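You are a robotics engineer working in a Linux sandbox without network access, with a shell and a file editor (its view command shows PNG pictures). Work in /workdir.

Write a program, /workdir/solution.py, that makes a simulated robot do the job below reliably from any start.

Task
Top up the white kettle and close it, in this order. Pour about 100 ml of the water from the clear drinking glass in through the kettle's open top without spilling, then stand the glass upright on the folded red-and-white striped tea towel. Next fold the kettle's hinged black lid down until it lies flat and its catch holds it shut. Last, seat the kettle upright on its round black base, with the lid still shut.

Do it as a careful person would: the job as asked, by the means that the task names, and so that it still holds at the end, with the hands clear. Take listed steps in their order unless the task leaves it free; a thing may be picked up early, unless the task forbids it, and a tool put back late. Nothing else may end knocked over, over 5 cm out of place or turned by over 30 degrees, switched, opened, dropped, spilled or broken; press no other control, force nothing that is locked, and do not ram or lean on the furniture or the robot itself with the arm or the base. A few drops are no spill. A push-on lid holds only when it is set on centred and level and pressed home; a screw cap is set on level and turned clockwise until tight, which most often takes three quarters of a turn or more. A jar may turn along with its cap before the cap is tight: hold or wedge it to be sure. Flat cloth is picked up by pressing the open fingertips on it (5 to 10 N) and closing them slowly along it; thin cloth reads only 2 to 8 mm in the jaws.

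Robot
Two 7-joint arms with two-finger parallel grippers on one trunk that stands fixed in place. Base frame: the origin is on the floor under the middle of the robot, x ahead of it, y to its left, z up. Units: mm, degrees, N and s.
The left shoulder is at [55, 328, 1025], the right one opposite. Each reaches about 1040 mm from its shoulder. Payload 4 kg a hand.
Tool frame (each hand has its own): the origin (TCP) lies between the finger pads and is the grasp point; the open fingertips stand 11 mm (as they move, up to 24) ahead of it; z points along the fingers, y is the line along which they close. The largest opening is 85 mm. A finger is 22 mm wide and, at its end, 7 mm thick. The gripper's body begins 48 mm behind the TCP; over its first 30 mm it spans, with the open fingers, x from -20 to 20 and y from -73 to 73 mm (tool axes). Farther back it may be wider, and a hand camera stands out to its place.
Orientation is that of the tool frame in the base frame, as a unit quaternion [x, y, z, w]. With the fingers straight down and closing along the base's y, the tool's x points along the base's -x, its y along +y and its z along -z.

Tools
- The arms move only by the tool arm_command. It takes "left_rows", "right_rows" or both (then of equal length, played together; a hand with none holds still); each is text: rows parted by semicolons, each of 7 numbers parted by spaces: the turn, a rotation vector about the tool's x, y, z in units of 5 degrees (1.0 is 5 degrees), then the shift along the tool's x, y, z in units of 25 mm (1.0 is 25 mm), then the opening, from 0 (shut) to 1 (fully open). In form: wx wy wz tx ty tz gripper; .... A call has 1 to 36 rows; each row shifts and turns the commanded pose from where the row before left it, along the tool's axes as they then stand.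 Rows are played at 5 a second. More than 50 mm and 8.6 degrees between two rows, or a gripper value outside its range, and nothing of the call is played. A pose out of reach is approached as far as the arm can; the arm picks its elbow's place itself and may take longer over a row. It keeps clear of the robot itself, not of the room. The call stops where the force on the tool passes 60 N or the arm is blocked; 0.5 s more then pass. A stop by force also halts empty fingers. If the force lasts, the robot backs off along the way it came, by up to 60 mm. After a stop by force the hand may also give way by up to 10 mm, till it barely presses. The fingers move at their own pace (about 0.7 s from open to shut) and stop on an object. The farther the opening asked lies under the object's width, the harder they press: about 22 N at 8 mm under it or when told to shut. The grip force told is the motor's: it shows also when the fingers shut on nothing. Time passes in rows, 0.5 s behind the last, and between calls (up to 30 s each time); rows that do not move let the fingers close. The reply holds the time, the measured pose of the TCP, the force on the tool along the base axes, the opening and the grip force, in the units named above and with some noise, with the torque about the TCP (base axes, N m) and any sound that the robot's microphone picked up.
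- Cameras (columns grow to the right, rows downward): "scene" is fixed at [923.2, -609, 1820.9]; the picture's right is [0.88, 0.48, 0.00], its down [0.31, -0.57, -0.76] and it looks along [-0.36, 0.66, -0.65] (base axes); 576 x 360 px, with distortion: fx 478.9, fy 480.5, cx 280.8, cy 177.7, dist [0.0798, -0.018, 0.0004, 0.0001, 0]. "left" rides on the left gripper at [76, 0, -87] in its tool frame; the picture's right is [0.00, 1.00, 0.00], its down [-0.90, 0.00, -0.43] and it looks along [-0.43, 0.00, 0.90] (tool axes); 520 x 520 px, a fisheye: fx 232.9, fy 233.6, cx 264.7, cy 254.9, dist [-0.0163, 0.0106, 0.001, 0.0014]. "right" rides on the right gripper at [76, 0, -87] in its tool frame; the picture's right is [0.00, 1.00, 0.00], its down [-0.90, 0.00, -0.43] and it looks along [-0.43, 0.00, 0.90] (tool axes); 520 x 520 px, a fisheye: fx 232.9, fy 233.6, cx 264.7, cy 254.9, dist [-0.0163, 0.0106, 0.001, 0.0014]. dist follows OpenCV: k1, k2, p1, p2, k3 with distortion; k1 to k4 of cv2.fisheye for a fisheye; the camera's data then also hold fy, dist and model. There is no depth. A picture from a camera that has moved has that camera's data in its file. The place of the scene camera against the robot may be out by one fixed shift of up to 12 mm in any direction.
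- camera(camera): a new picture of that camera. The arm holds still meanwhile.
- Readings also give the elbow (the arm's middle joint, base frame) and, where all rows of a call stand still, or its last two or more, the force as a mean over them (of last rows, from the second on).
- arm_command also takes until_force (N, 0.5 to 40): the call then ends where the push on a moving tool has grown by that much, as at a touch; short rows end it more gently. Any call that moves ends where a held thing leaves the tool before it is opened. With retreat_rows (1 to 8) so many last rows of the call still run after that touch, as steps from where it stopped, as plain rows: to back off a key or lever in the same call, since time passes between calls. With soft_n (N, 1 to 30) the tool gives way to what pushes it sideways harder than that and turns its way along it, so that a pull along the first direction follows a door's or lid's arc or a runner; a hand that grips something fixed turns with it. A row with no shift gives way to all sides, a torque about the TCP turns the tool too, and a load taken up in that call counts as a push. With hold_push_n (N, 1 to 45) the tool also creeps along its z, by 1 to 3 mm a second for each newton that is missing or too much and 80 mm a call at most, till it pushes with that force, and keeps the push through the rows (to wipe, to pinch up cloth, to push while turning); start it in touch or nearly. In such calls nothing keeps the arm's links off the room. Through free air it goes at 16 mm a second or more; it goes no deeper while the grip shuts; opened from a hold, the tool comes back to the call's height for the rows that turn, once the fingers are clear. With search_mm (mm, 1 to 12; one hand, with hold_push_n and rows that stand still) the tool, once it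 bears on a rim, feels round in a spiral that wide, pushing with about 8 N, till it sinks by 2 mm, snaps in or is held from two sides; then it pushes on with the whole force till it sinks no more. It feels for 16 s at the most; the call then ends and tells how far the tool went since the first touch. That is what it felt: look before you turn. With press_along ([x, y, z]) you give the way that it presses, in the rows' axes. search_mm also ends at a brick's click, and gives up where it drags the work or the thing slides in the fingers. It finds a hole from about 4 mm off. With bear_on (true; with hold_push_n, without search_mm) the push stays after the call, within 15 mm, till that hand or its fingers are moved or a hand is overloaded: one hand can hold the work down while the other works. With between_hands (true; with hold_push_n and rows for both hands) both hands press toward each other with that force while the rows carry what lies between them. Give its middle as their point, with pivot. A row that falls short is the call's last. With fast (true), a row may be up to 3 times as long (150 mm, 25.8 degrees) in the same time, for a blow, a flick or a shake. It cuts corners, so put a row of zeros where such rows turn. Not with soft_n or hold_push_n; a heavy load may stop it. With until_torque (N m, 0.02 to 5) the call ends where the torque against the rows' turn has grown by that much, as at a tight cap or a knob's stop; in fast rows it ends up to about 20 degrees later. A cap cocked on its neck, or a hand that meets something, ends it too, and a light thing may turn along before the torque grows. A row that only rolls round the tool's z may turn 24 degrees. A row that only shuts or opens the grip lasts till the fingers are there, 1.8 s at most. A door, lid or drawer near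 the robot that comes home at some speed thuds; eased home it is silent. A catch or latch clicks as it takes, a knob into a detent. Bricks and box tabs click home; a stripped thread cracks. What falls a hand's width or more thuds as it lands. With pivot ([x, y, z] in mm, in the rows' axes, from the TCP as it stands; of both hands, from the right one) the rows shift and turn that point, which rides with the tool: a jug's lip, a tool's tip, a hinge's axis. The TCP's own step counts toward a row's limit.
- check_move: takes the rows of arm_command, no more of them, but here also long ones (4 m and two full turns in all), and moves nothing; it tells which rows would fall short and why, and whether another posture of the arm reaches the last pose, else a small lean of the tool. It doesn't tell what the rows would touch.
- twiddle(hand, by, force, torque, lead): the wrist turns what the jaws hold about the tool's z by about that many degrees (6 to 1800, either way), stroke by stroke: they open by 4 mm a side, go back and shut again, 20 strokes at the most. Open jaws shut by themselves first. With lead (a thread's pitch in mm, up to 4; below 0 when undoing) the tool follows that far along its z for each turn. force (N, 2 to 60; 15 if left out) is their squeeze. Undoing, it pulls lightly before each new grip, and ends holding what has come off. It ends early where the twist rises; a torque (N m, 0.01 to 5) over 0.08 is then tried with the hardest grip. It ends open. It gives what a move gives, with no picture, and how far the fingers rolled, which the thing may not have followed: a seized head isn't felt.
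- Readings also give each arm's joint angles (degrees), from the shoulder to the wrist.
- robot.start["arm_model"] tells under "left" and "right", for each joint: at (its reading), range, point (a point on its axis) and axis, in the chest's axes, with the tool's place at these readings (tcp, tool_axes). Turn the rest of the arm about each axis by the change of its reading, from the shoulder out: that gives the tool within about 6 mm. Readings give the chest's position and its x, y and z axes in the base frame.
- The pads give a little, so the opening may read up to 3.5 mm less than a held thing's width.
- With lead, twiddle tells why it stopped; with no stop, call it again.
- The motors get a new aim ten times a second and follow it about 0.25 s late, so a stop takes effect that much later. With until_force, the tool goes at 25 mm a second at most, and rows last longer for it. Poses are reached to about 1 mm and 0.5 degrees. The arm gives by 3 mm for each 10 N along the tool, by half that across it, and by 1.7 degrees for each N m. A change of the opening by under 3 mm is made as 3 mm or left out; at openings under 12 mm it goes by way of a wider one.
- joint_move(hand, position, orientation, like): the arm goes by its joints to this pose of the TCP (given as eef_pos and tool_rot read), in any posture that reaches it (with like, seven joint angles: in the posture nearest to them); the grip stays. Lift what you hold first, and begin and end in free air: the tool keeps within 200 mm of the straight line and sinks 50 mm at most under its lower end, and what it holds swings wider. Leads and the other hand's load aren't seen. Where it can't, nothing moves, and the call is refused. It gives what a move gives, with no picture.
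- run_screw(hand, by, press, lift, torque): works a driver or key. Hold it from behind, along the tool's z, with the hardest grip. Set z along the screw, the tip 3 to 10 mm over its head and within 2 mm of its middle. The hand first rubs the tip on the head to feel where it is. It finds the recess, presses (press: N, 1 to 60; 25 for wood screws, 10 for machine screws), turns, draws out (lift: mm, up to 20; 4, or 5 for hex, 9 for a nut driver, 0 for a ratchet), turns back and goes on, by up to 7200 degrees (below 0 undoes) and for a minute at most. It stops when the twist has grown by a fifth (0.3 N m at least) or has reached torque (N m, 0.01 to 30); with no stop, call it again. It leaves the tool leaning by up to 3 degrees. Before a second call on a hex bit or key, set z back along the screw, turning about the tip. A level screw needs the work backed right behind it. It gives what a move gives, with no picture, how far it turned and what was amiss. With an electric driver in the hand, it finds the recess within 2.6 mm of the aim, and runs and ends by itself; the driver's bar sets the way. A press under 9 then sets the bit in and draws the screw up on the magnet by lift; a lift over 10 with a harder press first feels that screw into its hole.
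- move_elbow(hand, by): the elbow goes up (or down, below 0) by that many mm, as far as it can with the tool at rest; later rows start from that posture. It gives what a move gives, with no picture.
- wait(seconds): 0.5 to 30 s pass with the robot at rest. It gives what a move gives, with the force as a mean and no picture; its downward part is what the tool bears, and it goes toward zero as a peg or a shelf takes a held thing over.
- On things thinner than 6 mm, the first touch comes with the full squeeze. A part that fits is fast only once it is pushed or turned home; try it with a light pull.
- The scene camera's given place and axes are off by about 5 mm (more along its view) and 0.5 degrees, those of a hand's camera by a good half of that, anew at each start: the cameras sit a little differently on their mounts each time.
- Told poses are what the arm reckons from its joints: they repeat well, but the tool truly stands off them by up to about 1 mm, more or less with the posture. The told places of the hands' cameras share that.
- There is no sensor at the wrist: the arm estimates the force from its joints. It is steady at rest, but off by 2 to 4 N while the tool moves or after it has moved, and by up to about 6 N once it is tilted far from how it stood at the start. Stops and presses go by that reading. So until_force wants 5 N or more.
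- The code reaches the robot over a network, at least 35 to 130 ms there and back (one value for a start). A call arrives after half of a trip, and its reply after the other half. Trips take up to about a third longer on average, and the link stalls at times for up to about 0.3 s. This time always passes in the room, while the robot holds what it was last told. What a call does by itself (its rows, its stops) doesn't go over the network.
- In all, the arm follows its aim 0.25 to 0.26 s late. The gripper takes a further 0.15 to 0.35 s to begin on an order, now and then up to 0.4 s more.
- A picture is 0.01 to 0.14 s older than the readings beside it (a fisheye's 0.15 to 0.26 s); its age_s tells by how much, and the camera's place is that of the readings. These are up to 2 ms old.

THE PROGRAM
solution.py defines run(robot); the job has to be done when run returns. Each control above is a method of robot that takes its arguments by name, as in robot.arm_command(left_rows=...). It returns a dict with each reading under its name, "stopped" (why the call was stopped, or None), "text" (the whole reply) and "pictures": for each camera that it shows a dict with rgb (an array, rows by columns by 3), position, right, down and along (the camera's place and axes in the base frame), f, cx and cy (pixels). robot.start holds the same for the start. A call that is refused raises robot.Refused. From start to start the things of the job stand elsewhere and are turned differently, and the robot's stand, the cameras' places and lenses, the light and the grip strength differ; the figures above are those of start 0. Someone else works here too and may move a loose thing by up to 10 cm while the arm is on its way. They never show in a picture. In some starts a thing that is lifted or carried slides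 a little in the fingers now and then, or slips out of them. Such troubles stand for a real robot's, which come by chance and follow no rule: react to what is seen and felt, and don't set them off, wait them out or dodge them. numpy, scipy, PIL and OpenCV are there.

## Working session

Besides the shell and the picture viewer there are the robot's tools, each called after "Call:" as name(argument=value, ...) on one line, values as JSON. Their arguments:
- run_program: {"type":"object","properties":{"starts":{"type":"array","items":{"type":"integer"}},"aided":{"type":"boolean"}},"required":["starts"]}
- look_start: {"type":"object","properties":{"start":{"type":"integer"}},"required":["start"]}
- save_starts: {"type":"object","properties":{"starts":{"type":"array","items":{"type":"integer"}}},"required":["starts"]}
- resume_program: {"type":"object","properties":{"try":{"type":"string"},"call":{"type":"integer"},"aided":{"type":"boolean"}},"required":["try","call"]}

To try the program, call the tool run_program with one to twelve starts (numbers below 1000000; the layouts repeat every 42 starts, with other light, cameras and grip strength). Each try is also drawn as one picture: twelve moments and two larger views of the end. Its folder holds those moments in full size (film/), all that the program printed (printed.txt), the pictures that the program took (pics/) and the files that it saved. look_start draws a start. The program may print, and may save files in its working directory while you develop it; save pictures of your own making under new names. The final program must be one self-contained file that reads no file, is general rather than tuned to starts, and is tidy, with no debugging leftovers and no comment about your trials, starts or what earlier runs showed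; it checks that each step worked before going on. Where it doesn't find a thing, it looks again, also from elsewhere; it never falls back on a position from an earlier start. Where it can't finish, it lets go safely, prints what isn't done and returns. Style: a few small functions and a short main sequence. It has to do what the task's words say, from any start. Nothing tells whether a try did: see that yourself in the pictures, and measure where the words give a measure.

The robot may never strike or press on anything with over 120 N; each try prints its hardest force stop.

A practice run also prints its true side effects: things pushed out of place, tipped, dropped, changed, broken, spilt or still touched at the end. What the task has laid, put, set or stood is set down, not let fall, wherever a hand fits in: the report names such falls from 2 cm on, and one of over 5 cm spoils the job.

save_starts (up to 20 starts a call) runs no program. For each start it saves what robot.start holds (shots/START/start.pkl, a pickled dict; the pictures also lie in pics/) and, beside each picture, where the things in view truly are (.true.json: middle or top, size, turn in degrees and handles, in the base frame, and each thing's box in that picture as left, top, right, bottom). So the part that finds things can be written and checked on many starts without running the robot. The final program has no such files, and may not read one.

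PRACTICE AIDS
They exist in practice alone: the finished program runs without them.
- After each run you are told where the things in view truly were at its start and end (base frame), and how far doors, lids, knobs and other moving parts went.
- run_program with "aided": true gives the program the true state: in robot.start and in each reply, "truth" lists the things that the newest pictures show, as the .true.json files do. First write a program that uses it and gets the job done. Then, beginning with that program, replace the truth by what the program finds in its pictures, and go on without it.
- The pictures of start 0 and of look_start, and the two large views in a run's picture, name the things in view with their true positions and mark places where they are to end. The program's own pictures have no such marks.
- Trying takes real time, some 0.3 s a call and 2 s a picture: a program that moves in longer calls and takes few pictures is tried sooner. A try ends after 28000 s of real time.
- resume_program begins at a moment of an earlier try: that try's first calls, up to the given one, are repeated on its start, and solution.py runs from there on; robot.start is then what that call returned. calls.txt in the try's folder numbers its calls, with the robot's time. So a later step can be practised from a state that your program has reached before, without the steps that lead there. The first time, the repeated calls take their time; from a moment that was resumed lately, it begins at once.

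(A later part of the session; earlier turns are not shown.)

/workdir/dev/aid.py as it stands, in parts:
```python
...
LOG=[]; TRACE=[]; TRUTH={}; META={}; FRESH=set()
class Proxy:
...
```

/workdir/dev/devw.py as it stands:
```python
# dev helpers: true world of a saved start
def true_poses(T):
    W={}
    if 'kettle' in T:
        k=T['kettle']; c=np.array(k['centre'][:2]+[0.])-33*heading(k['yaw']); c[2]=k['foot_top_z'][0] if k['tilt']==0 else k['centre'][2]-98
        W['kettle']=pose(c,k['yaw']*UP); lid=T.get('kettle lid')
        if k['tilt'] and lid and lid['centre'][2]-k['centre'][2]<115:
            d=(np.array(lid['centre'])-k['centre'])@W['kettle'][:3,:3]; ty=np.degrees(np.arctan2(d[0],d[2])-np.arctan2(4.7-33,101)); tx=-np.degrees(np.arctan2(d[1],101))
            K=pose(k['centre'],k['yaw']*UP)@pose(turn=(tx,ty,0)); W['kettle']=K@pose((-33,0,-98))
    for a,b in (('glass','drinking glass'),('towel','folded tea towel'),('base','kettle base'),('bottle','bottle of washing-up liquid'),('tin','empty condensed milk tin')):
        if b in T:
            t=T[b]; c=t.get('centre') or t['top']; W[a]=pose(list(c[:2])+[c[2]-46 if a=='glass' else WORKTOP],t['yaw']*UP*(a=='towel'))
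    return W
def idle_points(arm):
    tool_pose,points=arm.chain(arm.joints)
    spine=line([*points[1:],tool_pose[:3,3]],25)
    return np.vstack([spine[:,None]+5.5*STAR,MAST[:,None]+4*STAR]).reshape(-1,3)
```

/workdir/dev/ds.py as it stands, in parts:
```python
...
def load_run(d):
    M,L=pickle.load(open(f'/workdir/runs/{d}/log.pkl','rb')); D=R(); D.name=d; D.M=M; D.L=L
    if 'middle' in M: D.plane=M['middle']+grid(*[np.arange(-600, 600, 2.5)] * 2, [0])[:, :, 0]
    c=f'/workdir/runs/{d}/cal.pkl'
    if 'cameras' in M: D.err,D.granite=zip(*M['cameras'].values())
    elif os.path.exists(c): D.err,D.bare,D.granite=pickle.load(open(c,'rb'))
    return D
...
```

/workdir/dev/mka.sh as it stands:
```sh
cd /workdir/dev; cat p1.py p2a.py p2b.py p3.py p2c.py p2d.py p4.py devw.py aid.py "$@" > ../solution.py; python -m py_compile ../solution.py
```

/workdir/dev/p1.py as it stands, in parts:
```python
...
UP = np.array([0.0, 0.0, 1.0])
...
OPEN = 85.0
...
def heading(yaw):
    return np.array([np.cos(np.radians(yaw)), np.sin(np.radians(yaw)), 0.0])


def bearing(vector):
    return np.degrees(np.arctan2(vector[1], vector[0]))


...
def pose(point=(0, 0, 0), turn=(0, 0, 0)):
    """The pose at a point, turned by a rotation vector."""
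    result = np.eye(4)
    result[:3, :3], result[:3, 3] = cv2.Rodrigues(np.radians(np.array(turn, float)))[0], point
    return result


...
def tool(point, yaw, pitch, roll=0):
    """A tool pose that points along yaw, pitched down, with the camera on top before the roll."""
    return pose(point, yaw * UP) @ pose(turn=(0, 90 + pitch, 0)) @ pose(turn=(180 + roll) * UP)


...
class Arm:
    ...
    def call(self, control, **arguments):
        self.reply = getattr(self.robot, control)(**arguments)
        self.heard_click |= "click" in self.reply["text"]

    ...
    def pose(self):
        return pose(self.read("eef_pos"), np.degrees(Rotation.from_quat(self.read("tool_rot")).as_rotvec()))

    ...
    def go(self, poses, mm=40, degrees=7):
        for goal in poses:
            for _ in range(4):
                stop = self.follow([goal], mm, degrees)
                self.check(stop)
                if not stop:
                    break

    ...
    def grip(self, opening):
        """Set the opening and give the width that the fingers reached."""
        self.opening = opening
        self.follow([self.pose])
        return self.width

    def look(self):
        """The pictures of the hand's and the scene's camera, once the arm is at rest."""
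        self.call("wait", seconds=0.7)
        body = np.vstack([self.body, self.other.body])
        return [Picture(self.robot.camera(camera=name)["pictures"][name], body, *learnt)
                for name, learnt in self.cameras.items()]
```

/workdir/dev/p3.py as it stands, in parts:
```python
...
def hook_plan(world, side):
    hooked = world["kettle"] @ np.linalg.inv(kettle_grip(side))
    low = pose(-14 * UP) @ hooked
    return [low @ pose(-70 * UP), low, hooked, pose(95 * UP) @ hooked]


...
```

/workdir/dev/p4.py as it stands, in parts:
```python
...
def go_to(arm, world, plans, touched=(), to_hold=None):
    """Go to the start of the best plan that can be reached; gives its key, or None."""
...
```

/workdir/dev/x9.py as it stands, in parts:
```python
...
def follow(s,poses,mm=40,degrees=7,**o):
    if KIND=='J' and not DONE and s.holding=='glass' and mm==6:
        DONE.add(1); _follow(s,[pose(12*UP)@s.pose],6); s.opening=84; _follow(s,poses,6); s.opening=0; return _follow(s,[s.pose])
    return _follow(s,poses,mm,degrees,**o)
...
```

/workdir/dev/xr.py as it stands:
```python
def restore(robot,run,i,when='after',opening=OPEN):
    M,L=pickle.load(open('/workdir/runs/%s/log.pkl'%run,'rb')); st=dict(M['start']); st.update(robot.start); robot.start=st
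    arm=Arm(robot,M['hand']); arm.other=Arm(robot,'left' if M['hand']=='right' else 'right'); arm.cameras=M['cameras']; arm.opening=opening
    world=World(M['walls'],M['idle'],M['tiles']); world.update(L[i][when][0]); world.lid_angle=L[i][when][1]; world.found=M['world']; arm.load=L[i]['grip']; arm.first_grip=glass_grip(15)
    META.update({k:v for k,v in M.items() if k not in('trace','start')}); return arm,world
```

View /workdir/runs/045_start5419/film.png

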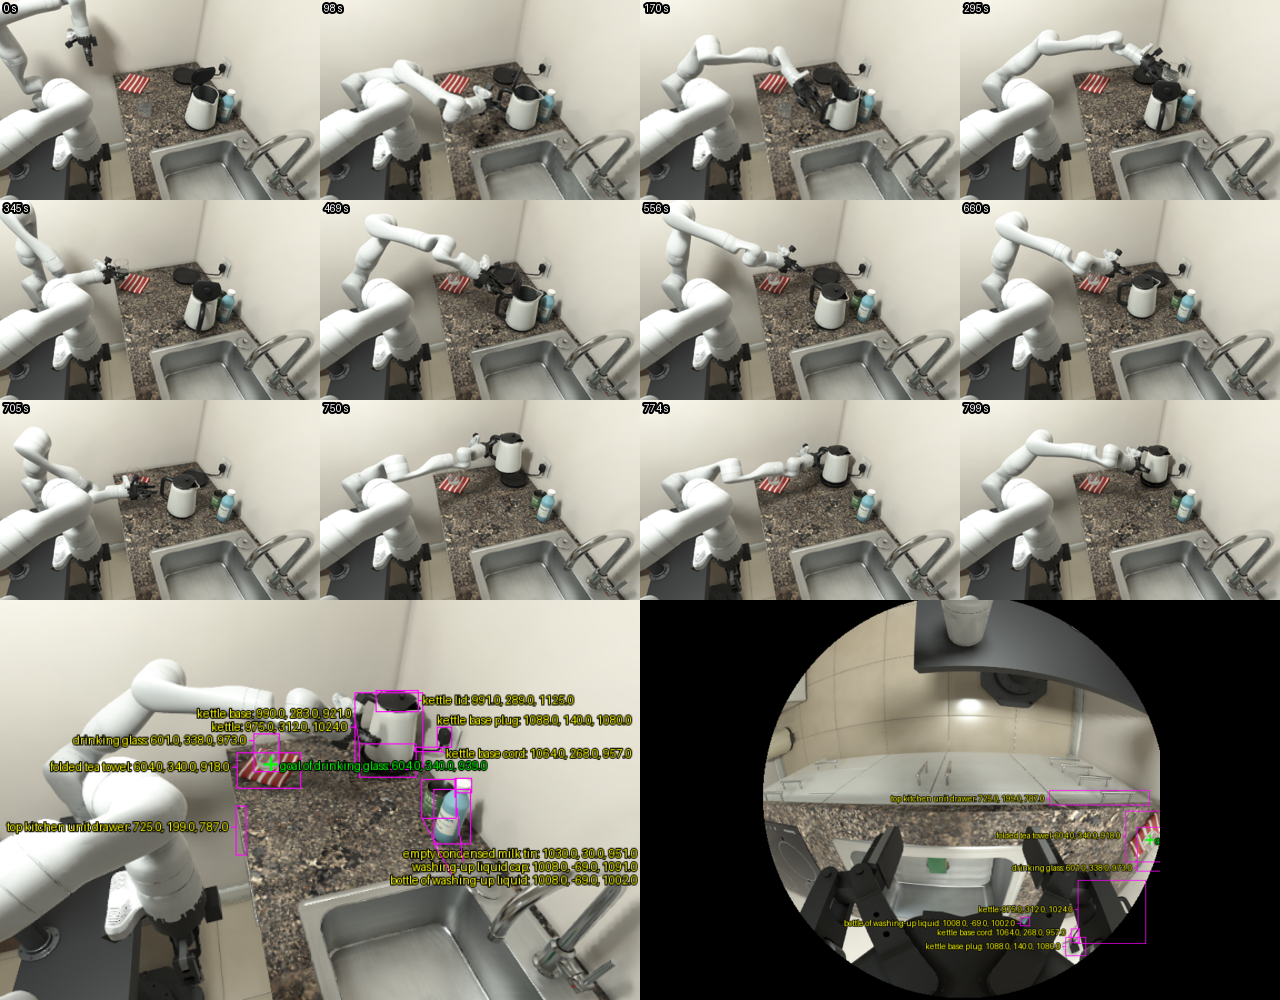

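```bash
cd /workdir/dev; python - <<'E'
from ds import *
D=load_run('043_start4211')
for i in range(36,len(D.L),2): print(i,D.L[i]['n'],D.L[i]['where'][1:-1])
E
cat > x10.py <<'E'

def run(robot):
    robot=Proxy(robot); arm,world=restore(robot,'043_start4211',46); side=-1
    def rel():
        arm.look(); T=TRUTH['kettle']; return '%.0f/%.0f'%(abs((T['yaw']-bearing(arm.pose[:3,2])+180)%360-180)-90,T['tilt'])
    for pitch,bias,deep in VARIANTS:
        g=np.linalg.inv(tool((125.5,0,121),(90-bias)*side,pitch,50*side)@pose(deep*UP)@pose()) if 0 else np.linalg.inv(pose(deep*heading((90-bias)*side))@tool((125.5,0,121),(90-bias)*side,pitch,50*side))
        globals()['kettle_grip']=lambda s:g
        arm.look(); world['kettle']=true_poses(TRUTH)['kettle']; plan=hook_plan(world,side)
        if not LOG[2:]: go_to(arm,world,{side:plan},('kettle',))
        arm.go(plan[:2],12); arm.go(plan[2:3],5); arm.grip(60); arm.load=('kettle',g); arm.go([pose(28*UP)@plan[2]],4)
        print(pitch,bias,deep,':',rel(),'w%.0f'%arm.width,end=' |')
        for k in range(6):
            arm.opening=72; arm.follow([arm.pose]); arm.opening=60; arm.follow([arm.pose]); print('',rel(),end='')
            if arm.weight<7: print(' DOWN',end=''); break
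        print(' F%.0f z%.0f'%(arm.weight,TRUTH['kettle']['centre'][2]-1008))
        arm.follow([plan[2]],4); arm.load=None; arm.look(); world['kettle']=true_poses(TRUTH)['kettle']; arm.opening=OPEN
        away,low=hook_plan(world,side)[:2]; arm.go([low,low,away],6)
VARIANTS=[(10,0,14),(10,8,14),(10,-8,14),(4,0,14),(10,0,24),(10,-14,14)]
E
sh mka.sh xr.py x10.py
```

```text
36 134 ['shut_lid', 'best_side', 'arrange_kettle', 'approach', 'observe']
38 149 ['shut_lid', 'best_side', 'arrange_kettle', 'observe']
40 159 ['shut_lid', 'approach', 'observe']
42 165 ['shut_lid', 'observe']
44 174 ['seat_kettle', 'inspect', 'approach', 'observe']
46 181 ['seat_kettle', 'hook_kettle', 'inspect', 'approach', 'observe']
48 194 ['seat_kettle', 'hook_kettle', 'approach', 'observe']
50 203 ['seat_kettle', 'hook_kettle', 'observe']
52 209 ['seat_kettle', 'lower_kettle', 'approach', 'observe']
54 214 ['seat_kettle', 'lower_kettle', 'observe']
56 218 ['seat_kettle', 'lower_kettle', 'observe']
58 225 ['seat_kettle', 'unhook', 'observe']
60 234 ['seat_kettle', 'inspect', 'approach', 'observe']
62 237 ['seat_kettle', 'observe']
```

Call:
resume_program(try="043_start4211", call=180, aided=true)

```text
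start 4211: the program crashed; ended at 347 s after 103 calls; force stops 0; side effects: none; picture: runs/046_start4211/film.png
truly, at the start (base frame, mm): drinking glass middle [670.0, -66.0, 956.0], turned 63.0 degrees; kettle middle [840.0, 53.0, 1008.0], turned 97.0 degrees; folded tea towel middle [556.0, 152.0, 918.0], turned 6.0 degrees; kettle lid middle [837.0, 75.0, 1166.0], turned to 81.8 degrees (shut 0.0, open 82.0); kettle base top [880.0, 346.0, 927.0], turned 89.0 degrees
truly, at the end (base frame, mm): drinking glass middle [556.0, 149.0, 973.0], turned 93.0 degrees; kettle middle [902.0, 118.0, 1008.0], turned 130.0 degrees; folded tea towel middle [556.0, 152.0, 918.0], turned 6.0 degrees; kettle lid middle [920.0, 96.0, 1109.0], turned to -0.0 degrees (shut 0.0, open 82.0); kettle base top [880.0, 346.0, 927.0], turned 89.0 degrees; kettle base cord middle [957.0, 177.0, 968.0]; kettle switch middle [961.0, 198.0, 932.0], turned to 0.0 degrees (shut 0.0, open 14.0); kettle base middle [880.0, 346.0, 921.0], turned 179.0 degrees; kettle base plug middle [1088.0, 140.0, 1080.0], turned -90.0 degrees; empty condensed milk tin middle [1030.0, 30.0, 951.0], turned -180.0 degrees; top kitchen unit drawer middle [725.0, 199.0, 787.0], slid to 0.0 (shut 0.0, open 475.0); bottle of washing-up liquid middle [1008.0, -69.0, 1002.0], turned -90.0 degrees; washing-up liquid cap middle [1008.0, -69.0, 1091.0], turned -90.0 degrees; second kitchen unit drawer middle [725.0, 199.0, 642.0], slid to 0.0 (shut 0.0, open 475.0)
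truly, parts that move: kettle lid turns from 0 (shut) to 82 (open) degrees: 81.8 at the start, -0 to 81.9 on the way, -0 at the end; kettle switch turns from 0 (shut) to 14 (open) degrees: 0 at the start, 0 to 0 on the way, 0 at the end; top kitchen unit drawer slides from 0 (shut) to 475 (open) mm: 0 at the start, 0 to 0 on the way, 0 at the end; second kitchen unit drawer slides from 0 (shut) to 475 (open) mm: 0 at the start, 0 to 0 on the way, 0 at the end
10 0 14 : -3/0 w63 | -3/1 DOWN F6 z0
10 8 14 : -15/1 w61 | -15/2 -16/1 DOWN F6 z1
10 -8 14 : 5/2 w64 | 7/3 14/4 37/11 45/9 DOWN F6 z11
Traceback (most recent call last):
  File "solution.py", line 1622, in run
    arm.go(plan[:2],12); arm.go(plan[2:3],5); arm.grip(60); arm.load=('kettle',g); arm.go([pose(28*UP)@plan[2]],4)
                                                                                   ~~~~~~^^^^^^^^^^^^^^^^^^^^^^^^^
  File "solution.py", line 272, in go
    self.check(stop)
    ~~~~~~~~~~^^^^^^
  File "solution.py", line 266, in check
    raise Unfinished(f"the arm stopped: {stop}")
<run_path>.Unfinished: the arm stopped: stopped in row 8 (left hand): the arm was blocked; the commanded pose is now the measured one
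```

```bash
cd /workdir/dev; cat > x10.py <<'E'

def run(robot):
    robot=Proxy(robot); arm,world=restore(robot,'043_start4211',46); side=-1
    def rel():
        arm.look(); T=TRUTH['kettle']; return abs((T['yaw']-bearing(arm.pose[:3,2])+180)%360-180)-90,T['tilt']
    arm.look(); home=true_poses(TRUTH)['kettle']
    for pitch,bias,deep in VARIANTS:
        g=np.linalg.inv(pose(deep*heading((90-bias)*side))@tool((125.5,0,121),(90-bias)*side,pitch,50*side))
        globals()['kettle_grip']=lambda s:g
        arm.look(); world['kettle']=true_poses(TRUTH)['kettle']; plan=hook_plan(world,side)
        if not LOG[4:]: go_to(arm,world,{side:plan},('kettle',))
        arm.go(plan[:2],12); arm.go(plan[2:3],5); arm.grip(60); arm.load=('kettle',g); up=pose(65*UP)@plan[2]; arm.go([up],5)
        print(pitch,bias,deep,': %.0f/%.0f'%rel(),'w%.0f'%arm.width,end=' |')
        for k in range(7):
            arm.call('arm_command',left_rows='0 0 0 0 0 0 %.3f'%(70/85)); arm.call('arm_command',left_rows='0 0 0 0 0 0 %.3f'%(60/85)); r=rel(); print(' %.0f/%.0f'%r,end='')
            if arm.weight<7 or r[0]>22: print(' STOP',end=''); break
        print(' F%.0f z%.0f'%(arm.weight,TRUTH['kettle']['centre'][2]-1008))
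        K=true_poses(TRUTH)['kettle']; down=pose([*(home-K)[:2,3],912-K[2,3]])@arm.pose
        arm.follow([pose(25*UP)@down],5); arm.follow([pose(-4*UP)@down],4); arm.load=None; arm.look(); world['kettle']=true_poses(TRUTH)['kettle']; arm.opening=OPEN
        away,low=hook_plan(world,side)[:2]; arm.go([low,low,away],6)
VARIANTS=[(10,4,14),(10,8,14),(4,0,14),(10,0,14),(4,4,14),(10,0,24),(10,4,20)]
E
sh mka.sh xr.py x10.py
```

```text
(no output)
```

Call:
resume_program(try="043_start4211", call=180, aided=true)

```text
start 4211: the program crashed; ended at 262 s after 17 calls; force stops 0; side effects: kettle is still touched; picture: runs/047_start4211/film.png
truly, at the start (base frame, mm): drinking glass middle [670.0, -66.0, 956.0], turned 63.0 degrees; kettle middle [840.0, 53.0, 1008.0], turned 97.0 degrees; folded tea towel middle [556.0, 152.0, 918.0], turned 6.0 degrees; kettle lid middle [837.0, 75.0, 1166.0], turned to 81.8 degrees (shut 0.0, open 82.0); kettle base top [880.0, 346.0, 927.0], turned 89.0 degrees
truly, at the end (base frame, mm): drinking glass middle [556.0, 149.0, 973.0], turned 93.0 degrees; kettle middle [833.0, 57.0, 1008.0], turned 121.0 degrees; folded tea towel middle [556.0, 152.0, 918.0], turned 6.0 degrees; kettle lid middle [847.0, 33.0, 1109.0], turned to -0.0 degrees (shut 0.0, open 82.0); kettle base top [880.0, 346.0, 927.0], turned 89.0 degrees; kettle base cord middle [957.0, 176.0, 968.0]; kettle base middle [880.0, 346.0, 921.0], turned 179.0 degrees; top kitchen unit drawer middle [725.0, 199.0, 787.0], slid to 0.0 (shut 0.0, open 475.0); empty condensed milk tin middle [1030.0, 30.0, 951.0], turned -180.0 degrees; kettle base plug middle [1088.0, 140.0, 1080.0], turned -90.0 degrees; washing-up liquid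 cap middle [1008.0, -69.0, 1091.0], turned -90.0 degrees; bottle of washing-up liquid middle [1008.0, -69.0, 1002.0], turned -90.0 degrees; second kitchen unit drawer middle [725.0, 199.0, 642.0], slid to 0.0 (shut 0.0, open 475.0)
truly, parts that move: kettle lid turns from 0 (shut) to 82 (open) degrees: 81.8 at the start, -0 to 81.8 on the way, -0 at the end; top kitchen unit drawer slides from 0 (shut) to 475 (open) mm: 0 at the start, 0 to 0 on the way, 0 at the end; second kitchen unit drawer slides from 0 (shut) to 475 (open) mm: 0 at the start, 0 to 0 on the way, 0 at the end
Traceback (most recent call last):
  File "solution.py", line 1623, in run
    arm.go(plan[:2],12); arm.go(plan[2:3],5); arm.grip(60); arm.load=('kettle',g); up=pose(65*UP)@plan[2]; arm.go([up],5)
                                                                                                           ~~~~~~^^^^^^^^
  File "solution.py", line 272, in go
    self.check(stop)
    ~~~~~~~~~~^^^^^^
  File "solution.py", line 266, in check
    raise Unfinished(f"the arm stopped: {stop}")
<run_path>.Unfinished: the arm stopped: stopped in row 14 (left hand): the arm was blocked; the commanded pose is now the measured one
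```

```bash
cd /workdir/dev; ls; cat mka.sh; wc -l p*.py; cat p1.py
```

```text
a1.py
a2.py
a3.py
a4.py
a5.py
a6.py
a7.py
a8.py
a9.py
aid.py
b1.py
b10.py
b2.py
b3.py
b4.py
b5.py
b6.py
b7.py
b8.py
b9.py
base.py
c1.py
c10.py
c11.py
c12.py
c13.py
c14.py
c2.py
c3.py
c3b.py
c4.py
c5.py
c6.py
c7.py
c8.py
c9.py
c9s.py
dbg.py
dbg2.py
dbg3.py
dbg4.py
devw.py
ds.py
e1.py
e10.py
e2.py
e3.py
e4.py
e5.py
e6.py
e7.py
e8.py
e9.py
ed.py
fail5.pkl
fin.pkl
g1.py
hang.py
hang2.py
k0.pkl
k1.pkl
k1.py
k2.py
k3.py
k4.py
kin.py
ld.py
lk.py
loc0.pkl
loc1.pkl
m0.png
m1.png
m2.png
m3.png
m4.png
mk1.py
mka.sh
mont.py
mv.pkl
mv.py
mv2.py
mv3.py
mv4.py
o1.txt
o2.txt
ov.py
p1.py
p1_old.py
p2a.py
p2a_old.py
p2b.py
p2b_old.py
p2c.py
p2c_region.py
p2d.py
p3.py
p3_old.py
p4.py
p4_c5.py
p4_old.py
q.py
r1.png
r1.py
r2.py
r3.py
s1.py
s2.py
s3.py
show.py
sim.py
simall.sh
sl.py
slides.py
t1.py
t10.py
t11.py
t12.py
t13.py
t2.py
t3.py
t4.py
t5.py
t6.py
t7.py
t8.py
t9.py
tab.py
tab2.py
tau2.py
tau3.py
tow.pkl
tr.py
u1.py
u2.py
u3.py
util.py
v.png
v1.py
v2.png
v2.py
w1.py
w2.py
w3.py
w4.py
w5.py
x1.py
x10.py
x2.py
x3.py
x4.py
x5.py
x6.py
x7.py
x8.py
x9.py
xr.py
z1.py
z2.py
z3.py
z4.py
z5.py
z6.py
z7.py
z8.py
cd /workdir/dev; cat p1.py p2a.py p2b.py p3.py p2c.py p2d.py p4.py devw.py aid.py "$@" > ../solution.py; python -m py_compile ../solution.py
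   297 p1.py
   243 p1_old.py
    71 p2a.py
    55 p2a_old.py
    77 p2b.py
    58 p2b_old.py
   170 p2c.py
   140 p2c_region.py
   138 p2d.py
   361 p3.py
   316 p3_old.py
   418 p4.py
   228 p4_c5.py
   220 p4_old.py
  2792 total
"""Top up the kettle from the glass, stand the glass on the towel, shut the lid, seat the kettle.

Units are mm and degrees. A pose is a 4 x 4 matrix in the base frame. A thing's own frame has its
origin under the middle of its foot and z up; the kettle's x points to its handle.
"""
import contextlib
import copy
import functools
import heapq
import itertools

import cv2
import numpy as np
from scipy.ndimage import binary_erosion
from scipy.optimize import least_squares
from scipy.spatial import cKDTree
from scipy.spatial.transform import Rotation

UP = np.array([0.0, 0.0, 1.0])
WORKTOP = 910.0
OPEN = 85.0
UPPER_ARM, FOREARM, HAND = 420.0, 314.0, 310.0


class Unfinished(Exception):
    """A step could not be done."""


class NoWay(Unfinished):
    """None of the plans for a move is clear."""


# ---------------------------------------------------------------- geometry

def heading(yaw):
    return np.array([np.cos(np.radians(yaw)), np.sin(np.radians(yaw)), 0.0])


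def bearing(vector):
    return np.degrees(np.arctan2(vector[1], vector[0]))


def unit(vectors):
    return vectors / np.linalg.norm(vectors, axis=-1, keepdims=True)


def pose(point=(0, 0, 0), turn=(0, 0, 0)):
    """The pose at a point, turned by a rotation vector."""
    result = np.eye(4)
    result[:3, :3], result[:3, 3] = cv2.Rodrigues(np.radians(np.array(turn, float)))[0], point
    return result


def turn_of(transform):
    return np.degrees(Rotation.from_matrix(transform[:3, :3]).as_rotvec())


def tool(point, yaw, pitch, roll=0):
    """A tool pose that points along yaw, pitched down, with the camera on top before the roll."""
    return pose(point, yaw * UP) @ pose(turn=(0, 90 + pitch, 0)) @ pose(turn=(180 + roll) * UP)


def turned(transform, turn, about):
    return pose(about, turn) @ pose(-about) @ transform


def placed(transform, points):
    """Points of a frame in the outer frame; a stack of poses gives a stack of point sets."""
    return points @ transform[..., :3, :3].swapaxes(-1, -2) + transform[..., None, :3, 3]


def carried(transform, spheres):
    """Spheres, as rows of centre and radius, in the outer frame."""
    return np.c_[placed(transform, spheres[:, :3]), spheres[:, 3]]


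def blend(poses, mm, degrees, least=1):
    """The straight way through the poses, in steps no longer than given."""
    steps = [poses[0]]
    for a, b in zip(poses, poses[1:]):
        shift, turn = b[:3, 3] - a[:3, 3], turn_of(b @ np.linalg.inv(a))
        count = int(np.ceil(max(np.linalg.norm(shift) / mm, np.linalg.norm(turn) / degrees, least, 1)))
        for part in np.arange(1, count + 1) / count:
            steps.append(pose(part * shift) @ turned(a, part * turn, a[:3, 3]))
    return np.array(steps)


def apart(a, b):
    """The distance and the angle between two poses."""
    return np.linalg.norm(b[:3, 3] - a[:3, 3]), np.linalg.norm(turn_of(b @ np.linalg.inv(a)))


def wrist_of(poses):
    return poses[..., :3, 3] - HAND * poses[..., :3, 2]


def line(corners, step=10):
    corners = np.array(corners, float)
    return np.vstack([np.linspace(a, b, 1 + int(np.linalg.norm(b - a) / step), endpoint=False)
                      for a, b in zip(corners, corners[1:])] + [corners[-1]])


def ring(radius, height, count):
    angles = np.linspace(0, 2 * np.pi, count, endpoint=False)
    return np.column_stack([radius * np.cos(angles), radius * np.sin(angles), np.full(count, height)])


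def lathe(*profile, step=10):
    """Points on a round surface with the given (radius, height) profile."""
    return np.vstack([ring(r, z, 1 + int(2 * np.pi * r / step)) for r, z in line(profile, step)])


def grid(*axes):
    return np.stack(np.meshgrid(*axes, indexing="ij"), -1).astype(float)


def ball_joint(rotations, last):
    """The angles about z, y and z that give each rotation, going on from the last angles without a jump."""
    first = np.degrees(np.arctan2(rotations[:, 1, 2], rotations[:, 0, 2]))
    third = np.degrees(np.arctan2(rotations[:, 2, 1], -rotations[:, 2, 0]))
    flips = np.unwrap([last[0], *first], period=180)[1:] - first
    second = np.degrees(np.arccos(rotations[:, 2, 2].clip(-1, 1))) * np.cos(np.radians(flips))
    return np.column_stack([first + flips, second, np.unwrap([last[2], *(third + flips)], period=360)[1:]])


# ---------------------------------------------------------------- the arm

class Arm:
    def __init__(self, robot, hand):
        self.robot, self.hand, self.reply = robot, hand, robot.start
        self.model = robot.start["arm_model"][hand]
        self.chest = np.array(robot.start["chest position"])
        self.shoulder = self.chain(self.joints)[1][1]
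        upright = np.linalg.inv(self.chain(np.zeros(7))[0])
        self.senses = np.sign([turn_of(self.chain(joints)[0] @ upright).sum() for joints in np.eye(7)])
        self.opening = OPEN
        self.cameras = {hand: (), "scene": ()}
        self.other = None
        self.heard_click = False
        self.load = self.first_grip = self.taken_from = None

    def call(self, control, **arguments):
        self.reply = getattr(self.robot, control)(**arguments)
        self.heard_click |= "click" in self.reply["text"]

    def read(self, name):
        return np.array(self.reply[f"{self.hand}_{name}"])

    @property
    def joints(self):
        return self.read("joint angles")

    @property
    def width(self):
        return self.read("gripper_width")

    @property
    def weight(self):
        return -self.read("ft_force")[2]

    @property
    def holding(self):
        return self.load and self.load[0]

    @property
    def hooks(self):
        return self.holding == "kettle"

    @property
    def pose(self):
        return pose(self.read("eef_pos"), np.degrees(Rotation.from_quat(self.read("tool_rot")).as_rotvec()))

    def chain(self, joints):
        """The tool's pose and a point of each joint at the given joint angles."""
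        motion, points = pose(self.chest), []
        for angle, at, point, axis in zip(joints, *(self.model[key] for key in ("at", "point", "axis"))):
            points.append((motion @ [*point, 1])[:3])
            motion = motion @ turned(np.eye(4), (angle - at) * unit(np.array(axis)), np.array(point))
        rest = pose(self.model["tcp"])
        rest[:3, :3] = np.transpose(self.model["tool_axes"])
        return motion @ rest, np.array(points)

    @property
    def body(self):
        """Spheres that cover the arm and its hand."""
        limb = line([self.shoulder, self.read("elbow"), wrist_of(self.pose)], 50)
        return np.vstack([np.insert(limb, 3, 60, axis=1), carried(self.pose, hand_spheres(self.width)) + [0, 0, 0, 10]])

    def elbow_for(self, wrists, lean):
        """Where the elbow stands when it leans that far to the right of straight up."""
        span = np.linalg.norm(wrists - self.shoulder, axis=-1, keepdims=True)
        out = (wrists - self.shoulder) / span
        right = unit(np.cross(out, UP))
        along = np.minimum((UPPER_ARM ** 2 - FOREARM ** 2 + span ** 2) / (2 * span), UPPER_ARM)
        side = np.cos(np.radians(lean)) * np.cross(right, out) + np.sin(np.radians(lean)) * right
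        return self.shoulder + along * out + np.sqrt(UPPER_ARM ** 2 - along ** 2) * side

    @property
    def lean(self):
        leans = np.arange(-120, 121, 10)
        return leans[np.linalg.norm(self.elbow_for(wrist_of(self.pose), leans[:, None]) - self.read("elbow"), axis=1).argmin()]

    def postures(self, poses, leans, joints):
        """The joint angles for close tool poses and their leans, going on from the given angles."""
        wrists = wrist_of(poses)
        elbows = self.elbow_for(wrists, leans)
        upper, fore = unit(elbows - self.shoulder), unit(wrists - elbows)
        hinge = unit(np.cross(upper, fore))
        upper_axes, fore_axes = (np.stack([np.cross(hinge, limb), hinge, limb], -1) for limb in (upper, fore))
        hand, last = fore_axes.swapaxes(1, 2) @ poses[:, :3, :3] * [-1, -1, 1], joints * self.senses
        bend = np.degrees(np.arccos(np.sum(upper * fore, 1)))
        return np.column_stack([ball_joint(upper_axes, last[:3]), bend, ball_joint(hand, last[4:])]) * self.senses

    def allows(self, postures):
        """Whether the joints keep some degrees from the ends of their ranges, or get no nearer to them."""
        low, high = np.transpose(self.model["range"]) + np.outer([1, -1], [10, 1, 50, 1, 10, 1, 10])
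        return np.all((np.minimum(low, self.joints - 3) < postures) & (postures < np.maximum(high, self.joints + 3)))

    def take(self, poses, postures, step_size=20):
        """Go along a leg by the joints. Rows only fill in while the wrist is bent: else the elbow wanders in them."""
        last = self.joints
        for index, (step, joints) in enumerate(zip(poses, postures), 1):
            if index == len(poses) or (abs(joints[5]) > 5 and np.abs(postures[index] - last).max() > step_size):
                try:
                    self.call("joint_move", hand=self.hand, position=step[:3, 3].tolist(), like=joints.tolist(),
                              orientation=Rotation.from_matrix(step[:3, :3]).as_quat().tolist())
                    self.check(self.reply["stopped"])
                except self.robot.Refused:
                    if last[5] * joints[5] < 20 * 20:
                        raise
                    self.go([step], 15, 4)
                last = joints

    def guide(self, poses):
        """Go through the poses in small steps by the joints, with the elbow leaning as it does."""
        poses = blend(poses, 12, 4)
        self.take(poses[1:], self.postures(poses, self.lean, self.joints)[1:], 8)

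    def unwind(self, end):
        """Go straight to a posture by the joints, in free air."""
        for joints in np.linspace(self.joints, end, 2 + int(np.abs(end - self.joints).max() / 45))[1:]:
            self.take([self.chain(joints)[0]], [joints])

    def rows(self, steps):
        moves = np.linalg.inv(steps[:-1]) @ steps[1:]
        rows = [np.r_[turn_of(move) / 5, move[:3, 3] / 25, self.opening / OPEN] for move in moves]
        return {f"{self.hand}_rows": ";".join(" ".join(f"{value:.4f}" for value in row) for row in rows)}

    def follow(self, poses, mm=40, degrees=7, **options):
        """Move through the poses. Gives the reason if the arm stopped early."""
        steps = blend([self.pose, *poses], mm, degrees)[1:]
        for first in range(0, len(steps), 35):
            part = np.array([self.pose, *steps[first:first + 35]])
            self.call("arm_command", **self.rows(part), **options)
            if self.reply["stopped"] or "out of reach" in self.reply["text"]:
                return self.reply["stopped"] or "out of reach"
        return None

    def holds(self):
        """Whether the glass keeps the fingers apart; the hooked kettle does not tell in that way."""
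        return self.load[0] != "glass" or self.width > 62

    def check(self, stop):
        """Any stop is a failure, unless it was only for a load that shifted in the fingers."""
        if stop and not ("left the tool" in stop and (not self.load or self.holds())):
            raise Unfinished(f"the arm stopped: {stop}")

    def go(self, poses, mm=40, degrees=7):
        for goal in poses:
            for _ in range(4):
                stop = self.follow([goal], mm, degrees)
                self.check(stop)
                if not stop:
                    break

    def glide(self, poses, mm):
        """Move through close poses without a halt, unless the load shifts."""
        for _ in range(4):
            stop = self.follow(poses, mm)
            self.check(stop)
            if not stop:
                return
            poses = poses[np.argmin([sum(apart(self.pose, step)) for step in poses]):]

    def grip(self, opening):
        """Set the opening and give the width that the fingers reached."""
        self.opening = opening
        self.follow([self.pose])
        return self.width

    def look(self):
        """The pictures of the hand's and the scene's camera, once the arm is at rest."""
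        self.call("wait", seconds=0.7)
        body = np.vstack([self.body, self.other.body])
        return [Picture(self.robot.camera(camera=name)["pictures"][name], body, *learnt)
                for name, learnt in self.cameras.items()]
```

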